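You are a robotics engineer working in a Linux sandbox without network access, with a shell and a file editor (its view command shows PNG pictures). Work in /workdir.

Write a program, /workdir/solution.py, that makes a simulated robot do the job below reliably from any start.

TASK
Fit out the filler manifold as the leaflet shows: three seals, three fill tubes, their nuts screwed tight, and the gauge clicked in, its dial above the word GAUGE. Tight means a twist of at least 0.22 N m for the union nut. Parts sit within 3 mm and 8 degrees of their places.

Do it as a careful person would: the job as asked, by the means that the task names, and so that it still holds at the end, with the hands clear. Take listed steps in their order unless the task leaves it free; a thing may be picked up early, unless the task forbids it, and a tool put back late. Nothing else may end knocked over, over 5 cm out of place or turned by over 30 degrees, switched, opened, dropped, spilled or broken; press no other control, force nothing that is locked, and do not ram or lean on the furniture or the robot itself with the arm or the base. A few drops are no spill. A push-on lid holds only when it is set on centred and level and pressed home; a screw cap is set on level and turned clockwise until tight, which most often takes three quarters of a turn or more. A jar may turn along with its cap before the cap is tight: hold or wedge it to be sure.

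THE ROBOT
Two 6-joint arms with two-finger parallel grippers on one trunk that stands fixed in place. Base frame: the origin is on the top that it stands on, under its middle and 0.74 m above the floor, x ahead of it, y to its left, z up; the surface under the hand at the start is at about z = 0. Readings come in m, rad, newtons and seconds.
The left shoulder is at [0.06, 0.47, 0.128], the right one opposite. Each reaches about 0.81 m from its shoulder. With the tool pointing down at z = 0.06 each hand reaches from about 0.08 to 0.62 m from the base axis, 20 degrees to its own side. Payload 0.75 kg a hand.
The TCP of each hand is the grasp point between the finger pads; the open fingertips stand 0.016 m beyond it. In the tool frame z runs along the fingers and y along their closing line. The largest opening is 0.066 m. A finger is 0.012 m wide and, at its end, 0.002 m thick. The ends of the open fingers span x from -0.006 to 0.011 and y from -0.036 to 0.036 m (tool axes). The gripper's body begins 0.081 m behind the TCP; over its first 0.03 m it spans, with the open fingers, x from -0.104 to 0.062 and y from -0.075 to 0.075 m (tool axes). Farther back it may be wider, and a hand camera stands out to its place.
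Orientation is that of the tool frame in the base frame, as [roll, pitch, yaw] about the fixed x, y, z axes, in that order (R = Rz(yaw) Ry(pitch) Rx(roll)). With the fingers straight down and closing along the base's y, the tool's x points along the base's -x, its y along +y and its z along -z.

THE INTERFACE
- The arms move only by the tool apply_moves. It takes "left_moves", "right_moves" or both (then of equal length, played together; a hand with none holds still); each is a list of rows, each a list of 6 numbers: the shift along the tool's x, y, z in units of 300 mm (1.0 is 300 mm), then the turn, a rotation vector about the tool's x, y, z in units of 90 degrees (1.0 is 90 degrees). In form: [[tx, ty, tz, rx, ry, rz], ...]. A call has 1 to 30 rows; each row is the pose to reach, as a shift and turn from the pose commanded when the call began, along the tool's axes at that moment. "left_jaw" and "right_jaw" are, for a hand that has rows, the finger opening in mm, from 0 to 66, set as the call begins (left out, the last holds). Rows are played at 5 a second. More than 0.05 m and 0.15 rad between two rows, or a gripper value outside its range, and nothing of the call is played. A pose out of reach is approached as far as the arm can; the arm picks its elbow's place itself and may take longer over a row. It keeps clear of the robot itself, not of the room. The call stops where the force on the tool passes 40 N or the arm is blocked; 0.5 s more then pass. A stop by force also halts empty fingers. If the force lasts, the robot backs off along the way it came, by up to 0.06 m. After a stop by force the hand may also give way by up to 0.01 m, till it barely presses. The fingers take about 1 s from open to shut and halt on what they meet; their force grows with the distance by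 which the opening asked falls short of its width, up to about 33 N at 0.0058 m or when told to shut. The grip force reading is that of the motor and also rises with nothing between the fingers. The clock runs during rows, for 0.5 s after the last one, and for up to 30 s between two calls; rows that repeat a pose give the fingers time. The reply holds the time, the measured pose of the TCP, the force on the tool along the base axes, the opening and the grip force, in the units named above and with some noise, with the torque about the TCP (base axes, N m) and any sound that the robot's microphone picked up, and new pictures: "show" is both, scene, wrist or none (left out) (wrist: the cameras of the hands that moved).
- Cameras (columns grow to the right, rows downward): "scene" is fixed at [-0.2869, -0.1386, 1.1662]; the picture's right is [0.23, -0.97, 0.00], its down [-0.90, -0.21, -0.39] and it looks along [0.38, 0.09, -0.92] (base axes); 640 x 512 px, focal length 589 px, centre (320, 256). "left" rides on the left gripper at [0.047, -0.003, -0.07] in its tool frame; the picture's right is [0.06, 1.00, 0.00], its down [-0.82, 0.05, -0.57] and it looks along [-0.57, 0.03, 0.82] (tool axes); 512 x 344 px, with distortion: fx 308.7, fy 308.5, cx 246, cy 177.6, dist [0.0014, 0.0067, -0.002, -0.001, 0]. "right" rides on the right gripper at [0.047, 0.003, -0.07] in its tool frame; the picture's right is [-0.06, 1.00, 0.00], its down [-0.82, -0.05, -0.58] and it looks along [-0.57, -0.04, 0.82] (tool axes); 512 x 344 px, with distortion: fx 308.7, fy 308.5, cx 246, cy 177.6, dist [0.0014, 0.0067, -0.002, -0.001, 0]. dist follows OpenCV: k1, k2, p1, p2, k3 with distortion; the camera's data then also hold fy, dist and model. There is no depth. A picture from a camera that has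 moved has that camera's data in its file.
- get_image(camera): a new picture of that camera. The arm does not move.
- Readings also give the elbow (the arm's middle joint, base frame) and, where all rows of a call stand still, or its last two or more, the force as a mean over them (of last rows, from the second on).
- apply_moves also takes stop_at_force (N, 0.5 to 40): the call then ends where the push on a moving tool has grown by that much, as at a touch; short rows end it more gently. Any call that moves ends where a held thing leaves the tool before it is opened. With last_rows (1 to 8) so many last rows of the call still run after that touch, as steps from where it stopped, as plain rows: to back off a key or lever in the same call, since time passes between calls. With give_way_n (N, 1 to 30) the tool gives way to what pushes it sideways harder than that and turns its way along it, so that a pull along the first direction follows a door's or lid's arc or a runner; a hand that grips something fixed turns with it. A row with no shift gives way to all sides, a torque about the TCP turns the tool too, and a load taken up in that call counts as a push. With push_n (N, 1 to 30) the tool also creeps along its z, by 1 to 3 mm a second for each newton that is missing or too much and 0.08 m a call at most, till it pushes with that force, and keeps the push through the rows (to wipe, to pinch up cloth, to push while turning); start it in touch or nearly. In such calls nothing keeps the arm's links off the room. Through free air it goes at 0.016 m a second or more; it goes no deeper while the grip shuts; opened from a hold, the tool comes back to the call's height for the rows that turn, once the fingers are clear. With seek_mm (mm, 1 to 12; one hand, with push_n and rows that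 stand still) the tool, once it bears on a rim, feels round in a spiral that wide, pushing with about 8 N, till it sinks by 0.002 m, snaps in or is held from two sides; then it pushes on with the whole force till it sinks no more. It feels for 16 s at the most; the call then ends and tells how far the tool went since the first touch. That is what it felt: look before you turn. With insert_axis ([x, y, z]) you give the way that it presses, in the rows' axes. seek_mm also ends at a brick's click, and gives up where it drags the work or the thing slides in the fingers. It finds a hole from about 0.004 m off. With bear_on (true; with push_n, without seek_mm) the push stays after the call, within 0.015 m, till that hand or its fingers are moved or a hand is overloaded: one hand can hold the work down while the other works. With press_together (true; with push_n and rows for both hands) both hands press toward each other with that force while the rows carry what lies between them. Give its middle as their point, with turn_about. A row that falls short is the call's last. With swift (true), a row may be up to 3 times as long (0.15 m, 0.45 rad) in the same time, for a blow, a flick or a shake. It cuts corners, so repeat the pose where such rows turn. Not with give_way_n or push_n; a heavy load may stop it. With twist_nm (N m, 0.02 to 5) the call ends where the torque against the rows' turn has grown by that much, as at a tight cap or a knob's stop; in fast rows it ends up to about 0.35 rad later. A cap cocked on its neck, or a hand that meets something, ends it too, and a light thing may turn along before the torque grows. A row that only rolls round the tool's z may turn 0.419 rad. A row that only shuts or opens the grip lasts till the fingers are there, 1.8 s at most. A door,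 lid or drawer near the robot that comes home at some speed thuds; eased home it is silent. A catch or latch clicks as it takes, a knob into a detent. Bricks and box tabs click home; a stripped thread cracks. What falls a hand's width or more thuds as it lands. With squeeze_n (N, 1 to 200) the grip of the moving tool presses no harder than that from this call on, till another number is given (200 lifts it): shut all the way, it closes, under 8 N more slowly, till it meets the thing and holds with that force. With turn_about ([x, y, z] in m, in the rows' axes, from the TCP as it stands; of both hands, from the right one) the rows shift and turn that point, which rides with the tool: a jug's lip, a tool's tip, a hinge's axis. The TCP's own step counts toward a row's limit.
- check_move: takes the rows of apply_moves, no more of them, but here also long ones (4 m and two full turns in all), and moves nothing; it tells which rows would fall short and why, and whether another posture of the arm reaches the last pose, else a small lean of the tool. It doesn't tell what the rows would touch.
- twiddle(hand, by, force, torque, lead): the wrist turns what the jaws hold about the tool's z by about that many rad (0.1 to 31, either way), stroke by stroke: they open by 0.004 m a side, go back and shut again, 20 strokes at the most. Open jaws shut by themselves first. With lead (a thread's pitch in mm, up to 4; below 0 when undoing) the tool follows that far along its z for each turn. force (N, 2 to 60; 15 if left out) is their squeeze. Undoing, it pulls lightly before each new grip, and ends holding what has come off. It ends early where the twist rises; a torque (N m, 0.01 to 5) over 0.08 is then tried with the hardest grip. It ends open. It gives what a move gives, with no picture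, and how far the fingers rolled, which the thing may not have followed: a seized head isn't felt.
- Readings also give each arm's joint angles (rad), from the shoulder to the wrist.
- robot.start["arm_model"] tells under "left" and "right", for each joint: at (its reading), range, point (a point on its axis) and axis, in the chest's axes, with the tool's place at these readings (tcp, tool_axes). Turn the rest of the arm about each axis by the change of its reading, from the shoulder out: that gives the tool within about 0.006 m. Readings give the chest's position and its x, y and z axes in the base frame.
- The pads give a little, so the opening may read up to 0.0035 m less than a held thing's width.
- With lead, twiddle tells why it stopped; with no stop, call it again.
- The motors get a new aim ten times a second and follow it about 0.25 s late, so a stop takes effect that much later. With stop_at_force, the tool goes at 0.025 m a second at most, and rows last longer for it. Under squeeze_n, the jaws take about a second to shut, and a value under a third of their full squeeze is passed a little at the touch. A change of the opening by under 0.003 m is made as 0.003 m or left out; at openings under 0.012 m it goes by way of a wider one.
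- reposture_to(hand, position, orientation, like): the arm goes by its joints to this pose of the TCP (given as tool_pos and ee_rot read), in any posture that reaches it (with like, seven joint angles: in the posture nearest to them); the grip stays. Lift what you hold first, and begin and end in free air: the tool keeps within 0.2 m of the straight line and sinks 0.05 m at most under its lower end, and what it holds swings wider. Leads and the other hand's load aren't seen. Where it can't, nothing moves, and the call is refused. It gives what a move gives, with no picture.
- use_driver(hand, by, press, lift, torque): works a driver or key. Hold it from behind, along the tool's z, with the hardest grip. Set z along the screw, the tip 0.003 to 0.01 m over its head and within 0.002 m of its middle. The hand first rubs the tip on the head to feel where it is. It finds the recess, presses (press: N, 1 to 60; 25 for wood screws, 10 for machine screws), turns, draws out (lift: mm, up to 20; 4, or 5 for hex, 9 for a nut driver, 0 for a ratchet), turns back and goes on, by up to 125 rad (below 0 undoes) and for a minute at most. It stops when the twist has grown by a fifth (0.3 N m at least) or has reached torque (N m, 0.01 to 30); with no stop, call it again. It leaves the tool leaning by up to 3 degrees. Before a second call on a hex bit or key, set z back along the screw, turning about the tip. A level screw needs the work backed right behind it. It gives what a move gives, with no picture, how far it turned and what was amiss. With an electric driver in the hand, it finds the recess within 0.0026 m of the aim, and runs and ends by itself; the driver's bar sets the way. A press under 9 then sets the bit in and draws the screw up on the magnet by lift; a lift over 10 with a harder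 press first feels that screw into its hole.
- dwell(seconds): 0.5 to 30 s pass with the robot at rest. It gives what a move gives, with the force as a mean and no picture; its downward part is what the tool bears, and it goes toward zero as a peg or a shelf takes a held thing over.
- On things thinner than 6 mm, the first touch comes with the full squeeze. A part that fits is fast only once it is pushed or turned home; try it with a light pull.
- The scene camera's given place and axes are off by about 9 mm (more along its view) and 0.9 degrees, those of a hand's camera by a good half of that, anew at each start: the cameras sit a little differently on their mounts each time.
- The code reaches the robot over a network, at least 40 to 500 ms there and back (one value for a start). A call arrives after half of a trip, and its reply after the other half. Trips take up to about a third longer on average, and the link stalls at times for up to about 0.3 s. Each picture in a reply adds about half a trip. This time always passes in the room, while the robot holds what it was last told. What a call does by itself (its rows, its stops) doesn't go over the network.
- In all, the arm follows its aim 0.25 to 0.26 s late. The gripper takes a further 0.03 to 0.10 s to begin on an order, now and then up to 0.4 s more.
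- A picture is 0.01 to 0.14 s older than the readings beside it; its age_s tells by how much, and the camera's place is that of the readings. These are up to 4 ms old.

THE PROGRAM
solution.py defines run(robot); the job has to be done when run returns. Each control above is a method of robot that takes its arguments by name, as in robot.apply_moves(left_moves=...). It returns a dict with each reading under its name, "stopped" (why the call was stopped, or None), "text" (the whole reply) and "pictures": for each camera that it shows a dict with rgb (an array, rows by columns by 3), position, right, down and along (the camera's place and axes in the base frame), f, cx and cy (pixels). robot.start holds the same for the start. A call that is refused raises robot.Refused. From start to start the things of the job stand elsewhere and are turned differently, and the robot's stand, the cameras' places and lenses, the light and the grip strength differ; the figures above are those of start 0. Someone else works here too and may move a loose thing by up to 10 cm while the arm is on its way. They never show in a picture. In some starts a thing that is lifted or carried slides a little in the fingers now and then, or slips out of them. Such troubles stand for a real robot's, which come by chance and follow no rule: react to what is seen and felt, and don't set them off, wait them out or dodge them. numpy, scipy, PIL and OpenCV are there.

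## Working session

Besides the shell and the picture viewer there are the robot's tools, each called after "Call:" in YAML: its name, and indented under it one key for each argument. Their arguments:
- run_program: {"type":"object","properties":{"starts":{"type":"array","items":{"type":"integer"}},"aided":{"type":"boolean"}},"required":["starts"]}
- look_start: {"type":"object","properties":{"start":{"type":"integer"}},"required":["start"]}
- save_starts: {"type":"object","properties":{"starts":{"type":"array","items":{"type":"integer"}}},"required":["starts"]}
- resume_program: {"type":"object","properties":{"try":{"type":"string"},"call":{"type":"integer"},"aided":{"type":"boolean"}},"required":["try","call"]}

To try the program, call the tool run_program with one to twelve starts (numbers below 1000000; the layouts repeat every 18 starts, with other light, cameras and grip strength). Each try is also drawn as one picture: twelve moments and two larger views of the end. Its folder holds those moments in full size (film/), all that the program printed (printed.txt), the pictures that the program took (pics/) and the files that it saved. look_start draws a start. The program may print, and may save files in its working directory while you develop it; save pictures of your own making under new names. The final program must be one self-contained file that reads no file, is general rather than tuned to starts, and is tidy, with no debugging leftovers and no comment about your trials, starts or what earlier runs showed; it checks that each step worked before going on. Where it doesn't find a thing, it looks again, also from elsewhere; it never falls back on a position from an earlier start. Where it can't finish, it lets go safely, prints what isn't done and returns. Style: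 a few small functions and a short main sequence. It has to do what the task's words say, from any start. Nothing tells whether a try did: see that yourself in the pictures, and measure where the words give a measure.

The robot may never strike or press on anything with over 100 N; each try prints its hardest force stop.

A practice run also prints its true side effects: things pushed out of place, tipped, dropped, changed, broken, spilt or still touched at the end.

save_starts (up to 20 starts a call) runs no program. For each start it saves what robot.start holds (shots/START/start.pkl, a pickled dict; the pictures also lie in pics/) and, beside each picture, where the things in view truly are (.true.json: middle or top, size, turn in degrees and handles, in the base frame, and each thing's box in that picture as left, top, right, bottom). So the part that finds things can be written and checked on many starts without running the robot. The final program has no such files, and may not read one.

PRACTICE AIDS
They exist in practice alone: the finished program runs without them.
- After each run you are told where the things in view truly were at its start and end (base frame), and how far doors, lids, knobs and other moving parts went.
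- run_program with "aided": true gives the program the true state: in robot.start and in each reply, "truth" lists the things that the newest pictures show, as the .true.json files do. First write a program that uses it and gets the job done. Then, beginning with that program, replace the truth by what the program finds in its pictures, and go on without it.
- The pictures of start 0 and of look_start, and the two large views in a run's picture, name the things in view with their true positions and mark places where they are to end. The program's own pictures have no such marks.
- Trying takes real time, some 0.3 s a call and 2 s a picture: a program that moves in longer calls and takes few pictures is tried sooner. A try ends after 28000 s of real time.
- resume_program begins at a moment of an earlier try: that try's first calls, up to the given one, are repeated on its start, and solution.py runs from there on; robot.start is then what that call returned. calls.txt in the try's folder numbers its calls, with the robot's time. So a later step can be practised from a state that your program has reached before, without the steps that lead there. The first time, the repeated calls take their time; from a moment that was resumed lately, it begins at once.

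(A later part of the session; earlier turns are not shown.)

View /workdir/v/m.png

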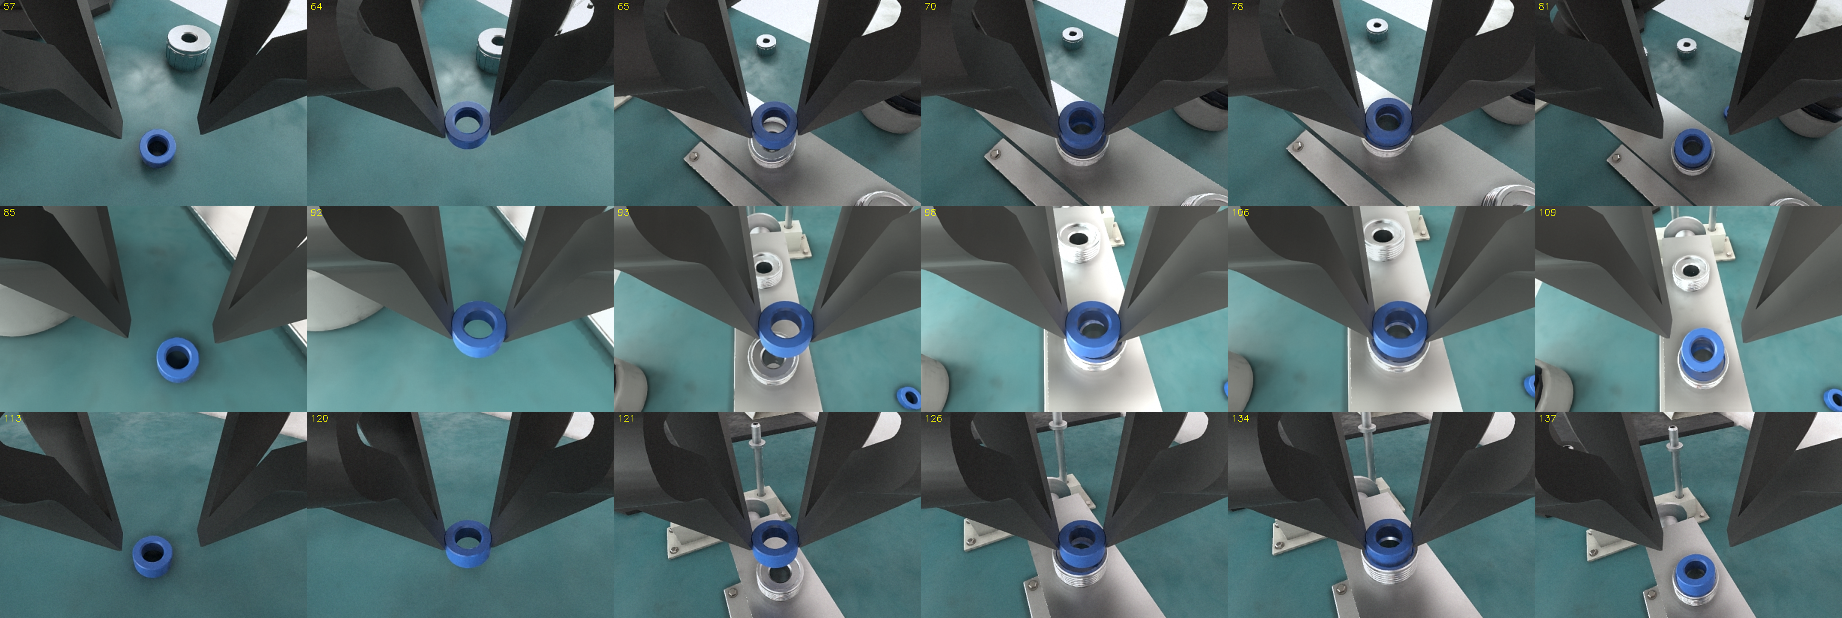

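```bash
cd /workdir && ls && ls dev src && cat src/a_space.py src/b_arm.py
```

```text
__pycache__
dev
pics
runs
shots
solution.py
src
start0
v
dev:
V.pkl
V2.pkl
base.py
build.sh
e1.py
e2.py
e3.py
e4.py
err.py
err2.py
exp.py
fing.py
fing2.py
fr.py
hook.py
kin.py
lib.py
man.py
man2.py
mont.py
ov.py
plot.py
recal.py
show.py
sv.py
t1.py
t10.py
t2.py
t3.py
t4.py
t5.py
t6.py
t7.py
t8.py
t9.py
tri.py
vis.py
x1.py
x2.py

src:
a_space.py
b_arm.py
c_vision.py
d_models.py
e_calib.py
f_survey.py
g_handle.py
"""Fits out the filler manifold: three seals, three fill tubes, three union nuts and the gauge.

Each arm calibrates itself on the manifold with its hand camera. Things are found by matching models
to those pictures, and paths are planned round them. Lengths are in m and angles in rad, in the base
frame; the tables of part dimensions are in mm.
"""
import collections
import contextlib
import functools
import itertools

import cv2
import numpy as np
from scipy.optimize import least_squares
from scipy.sparse.csgraph import dijkstra
from scipy.spatial.transform import Rotation

MM = 1e-3
DEG = np.pi / 180
X, Y, Z = np.eye(3)


class Trouble(Exception):
    """A step did not work."""


# ---------------------------------------------------------------- poses and solids

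def rot(vector):
    vector = np.asarray(vector, float)
    return Rotation.from_rotvec(vector.reshape(-1, 3)).as_matrix().reshape(vector.shape + (3,))


def turn_of(T):
    return Rotation.from_matrix(T[..., :3, :3].reshape(-1, 3, 3)).as_rotvec().reshape(T.shape[:-2] + (3,))


def pose(place=(0, 0, 0), axes=np.eye(3)):
    place = np.asarray(place, float)
    T = np.zeros(np.broadcast_shapes(place.shape[:-1], axes.shape[:-2]) + (4, 4))
    T[..., :3, :3], T[..., :3, 3], T[..., 3, 3] = axes, place, 1
    return T


def flat_pose(x, y, yaw=0.0):
    x, y, yaw = np.broadcast_arrays(x, y, yaw)
    return pose(np.stack([x, y, 0 * x], -1), rot(yaw[..., None] * Z))


def from_twist(twist):
    return pose(twist[..., :3], rot(twist[..., 3:]))


def to_twist(T):
    return np.concatenate([T[..., :3, 3], turn_of(T)], -1)


def inv(T):
    return np.linalg.inv(T)


def apply(T, points):
    return points @ np.swapaxes(T[..., :3, :3], -1, -2) + T[..., None, :3, 3]


def norm(vectors):
    return np.linalg.norm(vectors, axis=-1)


def grid(*axes):
    return np.stack(np.meshgrid(*axes, indexing='ij'), -1).reshape(-1, len(axes))


def box(xs, ys, zs):
    """A solid is its frame and its half sizes with a rounding radius; this one from limits in mm."""
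    limits = np.array([xs, ys, zs]) * MM
    return pose(limits.mean(1)), np.r_[np.ptp(limits, axis=1) / 2, 0]


def rod(a, b, radius):
    """A cylinder between two points, all in mm."""
    a, b = np.array(a) * MM, np.array(b) * MM
    axes = Rotation.align_vectors([b - a], [Z])[0].as_matrix()
    return pose((a + b) / 2, axes), np.array([0, 0, norm(b - a) / 2, radius * MM])


def placed(T, solids):
    return [(T @ frame, size) for frame, size in solids]


def distance(points, solids):
    """Signed distance from each point to the nearest solid."""
    def join(a, b):
        return np.hypot(np.maximum(a, 0), np.maximum(b, 0)) + np.minimum(np.maximum(a, b), 0)

    flat = points.reshape(-1, 3).T.astype(np.float32)
    nearest = np.full(flat.shape[1], np.inf, np.float32)
    for frame, size in solids:
        frame, size = frame.astype(np.float32), size.astype(np.float32)
        x, y, z = np.abs(frame[:3, :3].T @ (flat - frame[:3, 3:])) - size[:3, None]
        nearest = np.minimum(nearest, join(join(x, y) - size[3], z))
    return nearest.reshape(points.shape[:-1])


def in_sight(eye, points, solids):
    way = eye - points
    steps = np.geomspace(0.004, 0.3, 28)
    steps = np.minimum(steps / norm(way)[:, None], 1)
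    return distance(points[:, None] + steps[..., None] * way[:, None], solids).min(1) > -0.3 * MM


# ---------------------------------------------------------------- kinematics

UPPER_ARM = np.array([0.05955, 0, 0.3])
FOREARM = 0.3
HAND = 0.1997
WRIST_TO_TOOL = rot(Y * np.pi / 2)
JOINT_LOW = np.array([-2.6, -1.3, 0.45, -2.4, 0.25, -3.0])
JOINT_HIGH = np.array([2.6, 1.18, 3.0, 2.4, 2.15, 3.0])

# Spreads of what the calibration finds: joint zeros, give under load, the foot's pose and the tool's mount.
ERROR_SPREAD = np.r_[[0.05] * 6, [0.005] * 4, [0.006] * 3, 0.008, 0.008, 1e-6, [0.001] * 3, [0.005] * 3]


def shoulder(side):
    return np.array([0.06, 0.47 * side, 0.128])


def chain(q, side):
    """The tool's pose and each joint's point and axis, for joint angles q (side: left 1, right -1)."""
    links = [shoulder(side), 0 * X, UPPER_ARM, FOREARM * X, 0 * X, 0 * X]
    local = np.array([-side * Z, Y, Y, -side * X, Y, -side * X])
    turns = rot((q - [0, 0, np.pi / 2, 0, 0, 0])[..., None] * local)
    R, p = np.broadcast_to(np.eye(3), q.shape[:-1] + (3, 3)), 0
    points, axes = [], []
    for j in range(6):
        p = p + R @ links[j]
        points.append(p)
        axes.append(R @ local[j])
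        R = R @ turns[..., j, :, :]
    R = R @ WRIST_TO_TOOL
    return pose(p + HAND * R[..., 2], R), np.stack(points, -2), np.stack(axes, -2)


def solve_chain(T, side):
    """Joint angles for tool poses, elbow up; a pose beyond reach gives an elbow out of range."""
    x, y, z = np.moveaxis(T[..., :3, 3] - HAND * T[..., :3, 2] - shoulder(side), -1, 0)
    upper, kink = norm(UPPER_ARM), np.arctan2(UPPER_ARM[0], UPPER_ARM[2])
    bend = np.arccos(np.clip((x * x + y * y + z * z - upper ** 2 - FOREARM ** 2) / (2 * upper * FOREARM), -1, 1))
    lean = np.arctan2(np.hypot(x, y), z) - np.arctan2(FOREARM * np.sin(bend), upper + FOREARM * np.cos(bend))
    heading = np.arctan2(y, x)
    forearm = rot(heading[..., None] * Z) @ rot((lean + bend - np.pi / 2)[..., None] * Y)
    M = np.swapaxes(forearm, -1, -2) @ T[..., :3, :3] @ WRIST_TO_TOOL.T
    return np.stack([-side * heading, lean - kink, bend + kink, -side * np.arctan2(M[..., 1, 0], -M[..., 2, 0]),
                     np.arccos(np.clip(M[..., 0, 0], -1, 1)), -side * np.arctan2(M[..., 0, 1], M[..., 0, 2])], -1)


def joint_errors(q, side, errors):
    """How far the joints truly lie from their readings."""
    tool, points, axes = chain(q, side)
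    hand = apply(tool, np.array([[-0.015, 0, -0.1]]))[..., 0, :]
    torque = np.zeros(q.shape)
    for joints, weight, centre in ((2, 9, points[..., 2, :]), (3, 6, points[..., 4, :]), (5, 7, hand)):
        torque[..., :joints] += (np.cross(centre[..., None, :] - points, -weight * Z) * axes).sum(-1)[..., :joints]
    return errors[:6] + np.r_[0, errors[6:10], 0] * torque


def foot_error(side, errors):
    return pose(shoulder(side)) @ from_twist(errors[10:16]) @ pose(-shoulder(side))


def true_pose(q, side, errors):
    return foot_error(side, errors) @ chain(q + joint_errors(q, side, errors), side)[0] @ from_twist(errors[16:])


def tool_axes(yaw, pitch=0.0):
    """Fingers down and the camera toward yaw; pitch then swings the fingertips toward the camera's side."""
    yaw, pitch = np.broadcast_arrays(yaw, pitch)
    return rot(yaw[..., None] * Z) @ rot(-pitch[..., None] * Y) @ np.diag([1.0, -1, -1])


# ---------------------------------------------------------------- the arm

OPEN = 0.066

# Balls (x, y, z, radius) in the tool frame; a finger's y counts from its pad.
FINGER_BALLS = MM * np.array([
    (1, 1.5, 13, 3), (6.5, 1.5, 13, 3), (-1, 3, 4, 4.5), (7, 4, 4, 5), (-6, 6, -10, 7), (7, 8, -10, 8),
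    (-11, 9, -28, 10), (11, 11, -28, 11), (-12, 12, -52, 14), (12, 12, -52, 14)])
HAND_BALLS = MM * np.array([
    (-80, 0, -113, 33), (0, -58, -90, 23), (0, 58, -90, 23), (52, 0, -84, 18), (0, -30, -90, 23), (0, 0, -90, 23),
    (0, 30, -90, 23), (-45, 0, -125, 22), (0, 0, -125, 36), (0, 0, -160, 34), (0, 0, -200, 38)])
NO_BALLS = np.zeros((0, 4))

# Command minus reading of a joint at rest: the middle and half the width of its friction band.
LAG_MIDDLE = MM * np.array([0, -16, 0, 10, -4, 0])
LAG_BAND = MM * np.array([3.5, 11, 8, 3.5, 5, 2.5])


class Arm:
    """One arm: its readings, its calibration, and moves that allow for the friction of its joints."""

    def __init__(self, robot, name):
        self.robot, self.name, self.side = robot, name, 1 if name == 'left' else -1
        self.errors = np.zeros(len(ERROR_SPREAD))
        self.sightings, self.pictures = [], []
        self.load = NO_BALLS
        self.read(robot.start)
        self.eye = inv(chain(self.q, self.side)[0]) @ camera_pose(robot.start['pictures'][name])
        self.forget_aim()

    def read(self, reply):
        axes = Rotation.from_euler('xyz', reply[self.name + '_ee_rot']).as_matrix()
        self.q = solve_chain(pose(reply[self.name + '_tool_pos'], axes), self.side)
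        self.width = reply[self.name + '_grip_width']
        self.reply = reply

    def forget_aim(self):
        """After a stop or a move of the robot's own, the command is known only from the readings."""
        self.lag = LAG_MIDDLE.copy()
        self.aim = self.q + self.lag

    def tool(self, q=None):
        return true_pose(self.q if q is None else q, self.side, self.errors)

    def joints(self, T):
        """The readings at which the tool truly has these poses."""
        q = solve_chain(inv(foot_error(self.side, self.errors)) @ T @ inv(from_twist(self.errors[16:])), self.side)
        q = q - joint_errors(q - self.errors[:6], self.side, self.errors)
        q[..., 5] = (q[..., 5] + np.pi) % (2 * np.pi) - np.pi
        return q

    def slack(self, q):
        """How far the nearest joint is from its limit."""
        both = np.stack([q, q + self.errors[:6]])
        return np.minimum(both - JOINT_LOW, JOINT_HIGH - both).min((0, -1))

    def solids(self):
        _, points, _ = chain(self.q + self.errors[:6], self.side)
        return [rod(points[1] / MM, points[2] / MM, 50), rod(points[2] / MM, points[4] / MM, 50),
                *placed(self.tool(), [box((-104, 70), (-80, 80), (-240, 16))])]

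    def clearance(self, q, solids, width=None, load=None):
        """The least gap between the arm, with what it holds, and the solids or the arm itself."""
        finger = FINGER_BALLS + [0, (self.width if width is None else width) / 2, 0, 0]
        balls = np.vstack([HAND_BALLS, finger, finger * [1, -1, 1, 1], self.load if load is None else load])
        points = apply(foot_error(self.side, self.errors), chain(q + self.errors[:6], self.side)[1])
        hand = apply(self.tool(q), balls[:, :3])
        share = np.array([0, 0.2, 0.4, 0.6, 0.8])[:, None]
        elbow = points[..., 2:3, :]
        links = np.concatenate([elbow + share * (points[..., 4:5, :] - elbow),
                                elbow + share[1:3] * (points[..., 1:2, :] - elbow)], -2)
        radii = np.array([0.05, 0.04, 0.035, 0.035, 0.032, 0.045, 0.045])
        own = norm(hand[..., :4, None, :] - links[..., None, :, :]) - balls[:4, 3:] - radii
        gaps = distance(np.concatenate([hand, links[..., :6, :]], -2), solids) - np.r_[balls[:, 3], radii[:6]]
        return np.minimum(gaps.min(-1), own.min((-1, -2)) + 0.01)

    def send(self, aims, jaw=None, **options):
        """Plays commanded joint angles, one row each."""
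        if jaw is not None:
            options[self.name + '_jaw'] = float(jaw / MM)
        for first in range(0, len(aims), 20):
            part = aims[first:first + 20]
            steps = inv(chain(self.aim, self.side)[0]) @ chain(part, self.side)[0]
            rows = to_twist(steps) / np.repeat([0.3, np.pi / 2], 3)
            shown = options if first + 20 >= len(aims) else {**options, 'show': 'none'}
            self.read(self.robot.apply_moves(**{self.name + '_moves': rows.tolist()}, **shown))
            self.aim = part[-1]
            if self.reply['stopped'] or 'out of reach' in self.reply['text']:
                self.forget_aim()
                raise Trouble(f"the {self.name} arm was held up: {self.reply['stopped'] or 'out of reach'}")

    def follow(self, path, rest=1, **options):
        """Moves through joint readings; each joint's command leads by the friction it has to overcome."""
        way = path[-1] - (path[-3] if len(path) > 2 and norm(path[-1] - self.q) > 0.3 else self.q)
        way = np.where(np.abs(way) > 0.8 * MM, np.sign(way), 0)
        lead, before = self.aim - self.q, self.q
        lead = np.where(way > 0, np.maximum(lead, self.lag + LAG_BAND),
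                        np.where(way < 0, np.minimum(lead, self.lag - LAG_BAND), lead))
        self.send(np.vstack([path] + [path[-1]] * rest) + lead, **options)
        lead = self.aim - self.q
        self.lag = np.where(np.abs(self.q - before) > 1.2 * MM, lead - way * LAG_BAND,
                            np.clip(self.lag, lead - 1.5 * LAG_BAND, lead + 1.5 * LAG_BAND))

    def hold(self, rows, **options):
        self.send(np.tile(self.aim, (rows, 1)), **options)

    def line(self, start, goal, step):
        """Joint readings along the straight way between two tool poses."""
        shift, turn = goal[:3, 3] - start[:3, 3], turn_of(goal @ inv(start))
        count = int(max(norm(shift) / step, norm(turn) / (4 * step))) + 1
        share = np.arange(1, count + 1)[:, None] / count
        return self.joints(pose(start[:3, 3] + share * shift, rot(share * turn) @ start[:3, :3]))

    def glide(self, goal, step=0.012, **options):
        path = self.line(self.tool(), goal, step)
        if self.slack(path).min() < -0.035:
            raise Trouble(f'the {self.name} arm cannot reach there')
        self.follow(path, **options)

    def miss(self, goal, point=0 * X):
        """Where a point that rides with the tool is, less where it would be with the tool at the goal."""
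        return (self.tool() - goal)[:3] @ np.r_[point, 1]

    def settle(self, goal, point=0 * X, within=0.5 * MM, tries=6):
        for _ in range(tries):
            self.glide(goal)
            if norm(self.miss(goal, point) * [1, 1, 0.5]) < within:
                break

    def travel(self, goal, solids, step=0.035, **options):
        """Goes to joint readings by a way that keeps clear of the solids."""
        corners = find_way(self, goal, solids)
        path = []
        for a, b in zip(corners, corners[1:]):
            tools = chain(np.linspace(a, b, 21), self.side)[0]
            moves = to_twist(inv(tools[:-1]) @ tools[1:])
            rows = 20 * max(norm(moves[:, :3]).max() / step, norm(moves[:, 3:]).max() / 0.115)
            path.extend(np.linspace(a, b, int(max(rows, np.abs(b - a).max() / 0.15)) + 2)[1:])
            path.append(b)
        self.follow(np.array(path[:-1]), **options)

    def view(self):
        return View(self.reply['pictures'][self.name], self.tool() @ self.eye, finger_outlines(self.eye, self.width))


def find_way(arm, goal, solids, margin=0.022):
    """Corners of a free way in joint space: a lazy search through random postures."""
    ends = np.array([arm.q, goal])
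    room = arm.clearance(ends, solids) - 0.002

    def free(a, b):
        q = np.linspace(a, b, int(norm((b - a) * weights) / 0.012) + 3)
        wanted = (room + 0.12 * norm((q[:, None] - ends) * weights)).min(1)
        return np.all(arm.clearance(q, solids) > np.minimum(wanted, margin))

    weights = np.array([0.5, 0.5, 0.4, 0.2, 0.2, 0.1])
    if free(*ends):
        return ends
    random = np.random.default_rng(0)
    anchors = np.vstack([ends, ends * [1, 0, 0, 0, 0, 1] + [0, -0.7, 1.9, 0, 1.3, 0]])
    for spread in (0.2, 0.35, 0.6):
        nodes = random.dirichlet([0.4, 0.4, 0.2, 0.2], 500) @ anchors + random.normal(0, spread, (500, 6)) * random.random((500, 1))
        nodes = np.vstack([ends, nodes[(arm.slack(nodes) > 0) & (arm.clearance(nodes, solids) > margin)][:120]])
        cost = norm((nodes[:, None] - nodes) * weights) + 0.03
        checked = {}
        for _ in range(500):
            after = dijkstra(cost, indices=1, return_predecessors=True)[1]
            if after[0] < 0:
                break
            way = [0]
            while way[-1] != 1:
                way.append(after[way[-1]])
            for a, b in zip(way, way[1:]):
                if not checked.get((a, b)) and not checked.setdefault((a, b), free(nodes[a], nodes[b])):
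                    cost[a, b] = cost[b, a] = 0
                    break
            else:
                return nodes[way]
    raise Trouble(f'the {arm.name} arm has no free way')
```

```bash
cd /workdir && cat src/c_vision.py src/d_models.py
```

```text
# ---------------------------------------------------------------- pictures and models

# Pictures in which edges are sought, and the kinds of surface that a model's marks lie on.
RED, GREY, BLUISH, YELLOWISH, BACKDROP = range(5)
TABLE, LIGHT, DARK, BLUE, BRASS = range(5)

FINGER_OUTLINE = MM * np.array([(15.3, 17.8, -20), (8.7, 0, 15.9), (-1.5, -0.15, 15.3), (-14.6, 3.55, -20.15)])


def camera_pose(picture):
    axes = Rotation.from_matrix(np.array([picture['right'], picture['down'], picture['along']]).T)
    return pose(picture['position'], axes.as_matrix())


def finger_outlines(eye, width):
    """The part of a hand picture that each finger hides, as corners in the camera's frame."""
    c, a, b, d = FINGER_OUTLINE + Y * width / 2
    outline = np.array([b, a, c, c + 0.2 * Y, 2 * d - b + 0.2 * Y, 2 * d - b])
    return [apply(inv(eye), outline * [1, side, 1]) for side in (1, -1)]


def ramp(value, low, high):
    return np.clip((value - low) / (high - low), 0, 1)


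def sample(image, pixels):
    shape, flat = pixels.shape[:-1], pixels.reshape(-1, 2).astype(np.float32)
    padded = np.pad(flat, ((0, -len(flat) % 256 + 256), (0, 0))).reshape(-1, 256, 2)
    values = cv2.remap(image, padded, None, cv2.INTER_LINEAR, borderMode=cv2.BORDER_CONSTANT)
    return values.reshape((-1,) + image.shape[2:])[:len(flat)].reshape(shape + image.shape[2:])


class View:
    """A picture with its camera's pose; what the fingers hide is masked."""

    def __init__(self, picture, camera, hidden=()):
        self.picture, self.camera, self.hidden = picture, camera, list(hidden)
        free = np.pad(np.ones(np.array(picture['rgb'].shape[:2]) - 4, np.uint8), 2)
        for outline in hidden:
            corners = outline[:, :2] / outline[:, 2:] * picture['f'] + [picture['cx'], picture['cy']]
            cv2.fillPoly(free, [np.int32(corners.clip(-30000, 30000))], 0)
        self.free = cv2.erode(free, np.ones((5, 5)))

    @functools.lru_cache(8)
    def layers(self):
        """The channels in which edges are sought, and how likely each kind of surface is."""
        r, g, b = np.moveaxis(cv2.GaussianBlur(self.picture['rgb'].astype(np.float32), (0, 0), 0.6), -1, 0)
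        grey, teal = (r + g + b) / 3, (g + b) / 2 - r
        blue, brass = ramp((b - g) / (grey + 12), 0.3, 0.6), ramp((r - b) / (grey + 12), 0.45, 0.8)
        table = ramp(teal / (grey + 12), 0.17, 0.33) * (1 - blue)
        level = float(np.percentile(grey[table > 0.9], 60)) if np.sum(table > 0.9) > 2000 else 75.0
        plain = 1 - np.maximum.reduce([table, blue, brass])
        dark = np.maximum(plain * ramp(grey / level, 1.25, 0.95), ramp(grey / level, 0.65, 0.45))
        return ([r, grey, b - g, r - b, np.maximum(2 * teal, grey - 0.8 * level)],
                [table * ramp(grey / level, 0.35, 0.55), plain * ramp(grey / level, 1.15, 1.5), dark, blue, brass])

    def without(self, solids):
        """The same view with known solids masked too."""
        outlines = []
        for frame, size in solids:
            corners = grid(*[np.linspace(-1, 1, 7)] * 3) * (size[:3] + [size[3], size[3], 0])
            corners = apply(inv(self.camera) @ frame, corners)
            corners = corners[corners[:, 2] > 0.02]
            if len(corners):
                outlines.append(corners[cv2.convexHull(np.float32(corners[:, :2] / corners[:, 2:]), returnPoints=False)[:, 0]])
        return View(self.picture, self.camera, self.hidden + outlines)

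    def pixels(self, points):
        local = (points - self.camera[:3, 3]) @ self.camera[:3, :3]
        x, y = np.moveaxis(np.clip(local[..., :2] / np.maximum(local[..., 2:], 1e-4), -2, 2), -1, 0)
        k1, k2, p1, p2, k3 = self.picture.get('dist', np.zeros(5))
        r2 = x * x + y * y
        gain = 1 + r2 * (k1 + r2 * (k2 + r2 * k3))
        u, v = x * gain + 2 * p1 * x * y + p2 * (r2 + 2 * x * x), y * gain + p1 * (r2 + 2 * y * y) + 2 * p2 * x * y
        f = self.picture['f']
        return np.stack([f * u + self.picture['cx'], self.picture.get('fy', f) * v + self.picture['cy']], -1)

    def eye_in(self, T):
        return (inv(T) @ self.camera)[:3, 3]

    def shows(self, points):
        return sample(self.free, self.pixels(points)) > 0

    def agreement(self, marks, T):
        """For each pose and mark: whether the picture shows that kind of surface there; hidden is 0.4."""
        pixels = self.pixels(apply(T, marks[:, :3]))
        value = np.zeros(pixels.shape[:-1], np.float32)
        for kind in np.unique(marks[:, 3]).astype(int):
            value[..., marks[:, 3] == kind] = sample(self.layers()[1][kind], pixels[..., marks[:, 3] == kind, :])
        return np.where(sample(self.free, pixels) > 0, value, 0.4)

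    def edge_pixels(self, edges, T):
        points = apply(T, edges[:, :3])
        pixels = self.pixels(points)
        along = self.pixels(points + 1e-4 * edges[:, 3:6] @ T[:3, :3].T) - pixels
        along /= norm(along)[:, None] + 1e-12
        return pixels, np.c_[along[:, 1], -along[:, 0]]

    def seek_edges(self, edges, T, reach):
        """For each edge point: the nearest strong step across it, its normal, and whether it is in view and found."""
        pixels, normals = self.edge_pixels(edges, T)
        steps = np.arange(-reach - 1, reach + 1.01, 0.5)
        profile = np.zeros((len(edges), len(steps)), np.float32)
        for channel in np.unique(edges[:, 6]).astype(int):
            rows = edges[:, 6] == channel
            across, along = pixels[rows, None] + steps[:, None] * normals[rows, None], normals[rows, None, ::-1] * [1, -1]
            profile[rows] = sum(sample(self.layers()[0][channel], across + k * along) for k in (-1, 0, 1)) / 3
        slope, steps = profile[:, 2:] - profile[:, :-2], steps[1:-1]
        peaks = np.where((slope[:, 1:-1] >= slope[:, 2:]) & (slope[:, 1:-1] > slope[:, :-2]), slope[:, 1:-1], 0)
        i, k = np.arange(len(edges)), np.argmax(peaks * np.exp(-0.5 * (steps[1:-1] / reach) ** 2), axis=1)
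        a, b, c = slope[i, k], slope[i, k + 1], slope[i, k + 2]
        offset = steps[k + 1] + np.clip(0.25 * (a - c) / np.minimum(a - 2 * b + c, -1e-3), -0.5, 0.5)
        found = pixels + offset[:, None] * normals
        shown = sample(self.free, pixels) > 0
        return found, normals, shown, shown & (peaks[i, k] > 4) & (sample(self.free, found) > 0)


def line_edge(a, b, channel, count):
    """Edge points (place, direction, channel) from a to b in mm; the channel is higher on their left."""
    a, b = np.array(a) * MM, np.array(b) * MM
    share = (np.arange(count)[:, None] + 0.7) / (count + 0.4)
    return np.c_[a + share * (b - a), np.tile((b - a) / norm(b - a), (count, 1)), np.full(count, channel)]


def outline_edge(corners, channel, counts):
    ends = zip(corners, np.roll(corners, -1, 0), itertools.cycle(counts))
    return np.vstack([line_edge(a, b, channel, count) for a, b, count in ends])


def level_outline(xs, ys, z, channel, counts):
    return outline_edge([(xs[0], ys[0], z), (xs[1], ys[0], z), (xs[1], ys[1], z), (xs[0], ys[1], z)], channel, counts)


def circle(centre, radius, count):
    angle = (np.arange(count) + 0.5) * 2 * np.pi / count
    return (np.array(centre) + radius * np.c_[np.cos(angle), np.sin(angle), 0 * angle]) * MM


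def ring_edge(centre, radius, channel, count, hole=False):
    along = np.cross(Z, circle((0, 0, 0), 1 / MM, count))
    return np.c_[circle(centre, radius, count), -along if hole else along, np.full(count, channel)]


def silhouette(points, eye, channel, count, dark=False):
    """Edge points round the outline that a convex body shows to the eye."""
    facing = Rotation.align_vectors([Z], [points.mean(0) - eye])[0].apply(points - eye)
    hull = cv2.convexHull(np.float32(facing[:, :2] / facing[:, 2:]), clockwise=not dark, returnPoints=False)[:, 0]
    sides = points[np.roll(hull, -1)] - points[hull]
    lengths = norm(facing[np.roll(hull, -1), :2] - facing[hull, :2])
    spots = np.interp((np.arange(count) + 0.5) / count * lengths.sum(), np.r_[0, np.cumsum(lengths)], np.arange(len(hull) + 1))
    side = spots.astype(int)
    return np.c_[points[hull[side]] + (spots - side)[:, None] * sides[side], sides[side] / norm(sides[side])[:, None], np.full(count, channel)]


def lathe(*rings):
    """Points on a round body from (radius, height) pairs in mm."""
    return np.vstack([circle((0, 0, z), radius, 48) for radius, z in rings])


def near_side(edges, eye):
    return edges[((eye - edges[:, :3]) * edges[:, :3])[:, :2].sum(1) > 0]


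def marks(kind, points):
    points = np.reshape(points, (-1, 3))
    return np.c_[points, np.full(len(points), kind)]


def fit_edges(sights, T, spread, reaches):
    """Refines a pose on (view, edge model) pairs; spread is how unsure each of its six parts is.

    Returns the pose, the share of the edge points in view that it explains, and its covariance.
    A seventh unknown takes up how far bright things bloom in the picture.
    """
    def residuals(x):
        trial = T @ from_twist(x[..., :6] * spread)
        return 0.3 * x[..., 6:] + np.concatenate([((view.pixels(apply(trial, points)) - found) * normals).sum(-1)
                                                  for view, points, found, normals in matches], -1)

    x, spread = np.zeros(7), np.array(spread, float)
    for reach in reaches:
        matches, in_view, now = [], 0, T @ from_twist(x[:6] * spread)
        for view, model in sights:
            edges = model(view.eye_in(now))
            found, normals, shown, good = view.seek_edges(edges, now, reach)
            matches.append((view, edges[good, :3], found[good], normals[good]))
            in_view += shown.sum()
        for _ in range(4):
            trials = residuals(x + 1e-3 * np.eye(8, 7, -1))
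            error, slopes = trials[0], (trials[1:] - trials[0]) / 1e-3
            weights = 1 / (error ** 2 + (reach / 5) ** 2)
            information = (slopes * weights) @ slopes.T + np.eye(7)
            x = x - np.linalg.solve(information, (slopes * weights) @ error + x)
    share = np.sum(np.abs(residuals(x)) < 0.9) / max(in_view, 12)
    return T @ from_twist(x[:6] * spread), share, inv(information)[:6, :6] * np.outer(spread, spread)


def edge_support(view, edges, T, trials):
    """How much edge the picture shows along the model's edges at each trial pose near T."""
    normals, total = view.edge_pixels(edges, T)[1], 0
    for channel in np.unique(edges[:, 6]).astype(int):
        image = cv2.GaussianBlur(np.log(np.maximum(view.layers()[0][channel], 0) + 20), (0, 0), 2)
        slopes = np.dstack([cv2.Sobel(image, -1, 1, 0), cv2.Sobel(image, -1, 0, 1)]) * view.free[..., None] / 8
        rows = edges[:, 6] == channel
        steps = (sample(slopes, view.pixels(apply(trials, edges[rows, :3]))) * normals[rows]).sum(-1)
        total += np.clip(steps, 0, 0.04).sum(-1)
    return total


def search(view, model_marks, step, yaws, least, count, height=0.0):
    """Distinct upright poses on the bench at which a model's marks agree with the picture, best first."""
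    anchor = model_marks[0, :3] + height * Z
    spots = grid(np.arange(-0.25, 0.7, step), np.arange(-0.75, 0.7, step), [anchor[2]])
    pixels = view.pixels(spots)
    spots = spots[sample(view.layers()[1][int(model_marks[0, 3])] * view.free, pixels) > 0.6]
    poses = (pose(spots)[:, None] @ pose(axes=rot(np.outer(yaws, Z))) @ pose(-model_marks[0, :3])).reshape(-1, 4, 4)
    for used, keep in ((5, 8000), (12, 2000), (len(model_marks), 2000)):
        scores = view.agreement(model_marks[:used], poses).mean(-1)
        best = np.argsort(-scores)[:keep]
        poses, scores = poses[best], scores[best]
    poses, found = poses[scores > least], []
    while len(poses) and len(found) < count:
        found.append(poses[0])
        poses = poses[norm(poses[:, :3, 3] - poses[0, :3, 3]) > 0.02]
    return found


# ---------------------------------------------------------------- the station and its parts

Model = collections.namedtuple('Model', 'name marks edges solids step yaws')
FULL_TURN = np.arange(-180, 180, 5) * DEG
HALF_TURN = np.arange(-90, 90, 3) * DEG

PORTS = MM * np.array([(0, 75, 150), (0, 0, 150), (0, -75, 150)])
SOCKET = MM * np.array([0, -145, 160])

MANIFOLD_SOLIDS = [
    box((-50, 50), (-189.6, 149.6), (0, 7.4)), box((-25, 25), (-175, 135), (105.7, 137.5)),
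    rod((0, -160, 0), (0, -160, 110), 10), rod((0, 120, 0), (0, 120, 110), 10),
    rod((0, 135, 123), (0, 152, 123), 13), rod((0, 152, 123), (0, 158, 123), 26), rod((0, -145, 137), (0, -145, 160), 10.8),
    *[rod((0, y, 137), (0, y, 150), 15) for y in (75, 0, -75)]]
MANIFOLD_MARKS = np.vstack([
    marks(BRASS, MM * np.array([0, -152, 160])), marks(LIGHT, MM * grid([0], [38, -110, -38, 110], [137.5])),
    marks(DARK, PORTS - 0.003 * Z), marks(BRASS, circle((0, -145, 160), 7.5, 4)),
    marks(LIGHT, MM * grid([-17, 17], [-165, -110, -38, 38, 110], [137.5]))])
MANIFOLD_EDGES = np.vstack([
    level_outline((-25.1, 25.1), (-175, 135), 137.5, RED, (8, 40)),
    level_outline((-49.9, 49.9), (-189.6, 149.6), 7.4, RED, (10, 30)),
    ring_edge((0, -145, 160.1), 10.8, YELLOWISH, 24)])
MANIFOLD_HOLES = np.vstack([ring_edge((0, -145, 159.2), 4.8, YELLOWISH, 12, hole=True),
                            *[ring_edge((0, y, 147.3), 6.8, GREY, 12, hole=True) for y in (75, 0, -75)]])
MANIFOLD_FRONT = np.vstack([
    line_edge((-25.1, -175, 105.7), (-25.1, 135, 105.7), RED, 30),
    *[outline_edge([(-25.1, y + w, 115.3), (-25.1, y - w, 115.3), (-25.1, y - w, 126.8), (-25.1, y + w, 126.8)], RED, (4, 2))
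      for y, w in ((75, 20.1), (0, 20.1), (-75, 20.1), (-145, 18.1))]])

WALL = box((390, 900), (-1500, 1500), (0, 1200))
ROBOT_SOLIDS = [
    box((-2000, 2000), (-2000, 2000), (-100, 0)), rod((0, 0, 0), (0, 0, 55), 52), rod((0, 0, 0), (-8, 0, 100), 36),
    rod((0, 0, 60), (-200, 0, 610), 30),
    *[solid for y in (470, -470) for solid in (rod((60, y, 0), (60, y, 20), 108), rod((60, y, 0), (60, y, 160), 72),
                                               box((-160, 60), (y - 55, y + 55), (0, 85)))]]


def manifold_edges(eye):
    front = MANIFOLD_FRONT if (-0.025 - eye[0]) > 0.25 * norm(eye - PORTS[1]) else MANIFOLD_FRONT[:0]
    edges = np.vstack([MANIFOLD_EDGES, front])
    near_lip = (edges[:, 6] == YELLOWISH) & (((edges[:, :3] - SOCKET) * (eye - SOCKET))[:, :2].sum(1) > 0)
    return np.vstack([edges[in_sight(eye, edges[:, :3], MANIFOLD_SOLIDS) & ~near_lip], MANIFOLD_HOLES])


def finger_edges(width):
    sides = []
    for side in (1, -1):
        corners = (FINGER_OUTLINE + Y * width / 2)[::-side] * [1, side, 1] / MM
        sides += [line_edge(a, b, BACKDROP, count) for a, b, count in zip(corners, corners[1:], (14, 5, 14))]
    return np.vstack(sides)


def visible(edges, solids):
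    return lambda eye: edges[in_sight(eye, edges[:, :3], solids)]


RACK_SOLIDS = [box((-110, 110), (-35, 35), (0, 4.6)), box((-88, 88), (-18, 18), (0, 50.3))]
RACK_HOLES = MM * grid([-65, 0, 65], [0], [5.5])
RACK = Model('tube rack', np.vstack([
    marks(LIGHT, MM * grid([32, -32], [0], [50])), marks(LIGHT, MM * grid([-80, 80], [-10, 10], [50])),
    marks(LIGHT, MM * grid([-75, 0, 75], [-29, 29], [4])), marks(LIGHT, MM * grid([-103, 103], [0], [4])),
    marks(TABLE, MM * grid([-90, -30, 30, 90], [-47, 47], [0])), marks(TABLE, MM * grid([-121, 121], [-20, 20], [0]))]),
    visible(np.vstack([level_outline((-110.2, 110.2), (-35.2, 35.2), 4.6, RED, (20, 8)),
                       level_outline((-88, 88), (-18, 18), 50.3, RED, (20, 6))]), RACK_SOLIDS), RACK_SOLIDS, 0.005, HALF_TURN)

STAND_SOLIDS = [box((-35, 35), (-35, 35), (0, 5)), rod((0, 0, 0), (0, 0, 30.5), 16)]
STAND = Model('gauge stand', np.vstack([
    marks(DARK, MM * np.array([0, 0, 29])), marks(LIGHT, circle((0, 0, 30), 11, 6)),
    marks(LIGHT, MM * np.array([(28, 0, 5), (0, 28, 5), (-28, 0, 5), (0, -28, 5)])), marks(TABLE, circle((0, 0, 0), 50, 8))]),
    visible(np.vstack([level_outline((-34.5, 34.5), (-34.5, 34.5), 4.7, RED, [8]), ring_edge((0, 0, 30.6), 5.3, GREY, 8, hole=True)]),
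            STAND_SOLIDS), STAND_SOLIDS, 0.002, HALF_TURN[:30:2])

# The leaflet's frame is on its lower edge; it leans back toward +x.
LEAFLET_FACE = pose(axes=rot(29 * DEG * Y))
LEAFLET = Model('leaflet', np.vstack([
    marks(LIGHT, MM * np.array([6, 0, 10])), marks(TABLE, MM * grid([-14], [0, 70, -70], [0])),
    marks(LIGHT, MM * grid([6], [70, -70, 140, -140, 200, -200], [10])), marks(TABLE, MM * grid([-14], [140, -140, 200, -200], [0])),
    marks(LIGHT, apply(LEAFLET_FACE, MM * grid([0], [-200, -100, 0, 100, 200], [60, 140]))),
    marks(TABLE, MM * grid([0, 15], [-228, 228], [0]))]),
    lambda eye: outline_edge([(14, 210, 25), (0, 210, 0), (0, -210, 0), (14, -210, 25)], RED, (4, 30, 4, 0)),
    [box((0, 195), (-215, 215), (0, 6)), *placed(LEAFLET_FACE, [box((-2, 30), (-215, 215), (0, 305))]),
     box((100, 195), (-215, 215), (0, 170))], 0.008, HALF_TURN[12:-12])


def seal_edges(eye):
    return np.vstack([silhouette(lathe((11, 0.6), (12, 1.8), (12, 9.5), (11.3, 10)), eye, BLUISH, 32),
                      near_side(ring_edge((0, 0, 10), 6.8, BLUISH, 20, hole=True), eye)])


SEAL = Model('seal', np.vstack([marks(BLUE, circle((0, 0, 10), 9.5, 8)), marks(BLUE, circle((0, 0, 5), 9.5, 4))]),
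             seal_edges, [rod((0, 0, 0), (0, 0, 10), 12)], 0.002, [0])

NUT = Model('nut', np.vstack([marks(LIGHT, circle((0, 0, 24), 13, 4)), marks(DARK, circle((0, 0, 24), 2, 3)),
                              marks(LIGHT, circle((0, 0, 24), 16, 6)), marks(TABLE, circle((0, 0, 12), 36, 8))]),
            lambda eye: np.vstack([ring_edge((0, 0, 24), 19.4, RED, 32), near_side(ring_edge((0, 0, 24), 7, RED, 20, hole=True), eye)]),
            [rod((0, 0, 0), (0, 0, 24), 20)], 0.002, [0])

# A tube's frame is at its lower end.
TUBE_SOLIDS = [rod((0, 0, 0), (0, 0, 165), 6), rod((0, 0, 136), (0, 0, 140), 12)]
TUBE = Model('tube', np.vstack([marks(DARK, MM * np.array([0, 0, 165])), marks(LIGHT, circle((0, 0, 140), 9.5, 6))]),
             visible(np.vstack([ring_edge((0, 0, 165.5), 3.7, GREY, 12, hole=True), ring_edge((0, 0, 140.2), 12, RED, 24)]), TUBE_SOLIDS),
             TUBE_SOLIDS, 0.002, [0])

# The gauge's frame is under the middle of its case as it lies on the bench, with the stem toward +x.
ALONG_STEM = pose(12 * MM * Z, rot(Y * np.pi / 2))
GAUGE_SOLIDS = [rod((0, 0, 0), (0, 0, 24), 25), rod((24, 0, 12), (39, 0, 12), 8.5), rod((39, 0, 12), (54, 0, 12), 4)]
GAUGE_BODIES = [(lathe((24.3, 0), (25, 1), (25, 23), (24.3, 24)), BACKDROP, 36),
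                (apply(ALONG_STEM, np.vstack([circle((0, 0, z), 9.8, 6) for z in (24, 39)])), YELLOWISH, 24),
                (apply(ALONG_STEM, lathe((4, 39), (4, 50), (2.6, 54))), YELLOWISH, 24)]


def gauge_edges(eye):
    outlines = []
    for i, (points, channel, count) in enumerate(GAUGE_BODIES):
        edges = silhouette(points, eye, channel, count, dark=i == 0)
        behind = edges[:, :3] + 0.012 * (edges[:, :3] - eye) / norm(edges[:, :3] - eye)[:, None]
        outlines.append(edges[in_sight(eye, behind, GAUGE_SOLIDS[:i] + GAUGE_SOLIDS[i + 1:])])
    return np.vstack(outlines)


GAUGE = Model('gauge', np.vstack([
    marks(BRASS, MM * np.array([(32, 0, 19), (47, 0, 13)])), marks(DARK, circle((0, 0, 24), 18, 8)),
    marks(BRASS, MM * np.array([(29, 0, 19), (35, 0, 17), (43, 0, 13), (51, 0, 12)])), marks(DARK, circle((0, 0, 24), 8, 3))]),
    gauge_edges, GAUGE_SOLIDS, 0.002, FULL_TURN)


class Part:
    def __init__(self, model, T):
        self.model, self.pose, self.fitted = model, T, False

    def solids(self):
        return placed(self.pose, self.model.solids)
```

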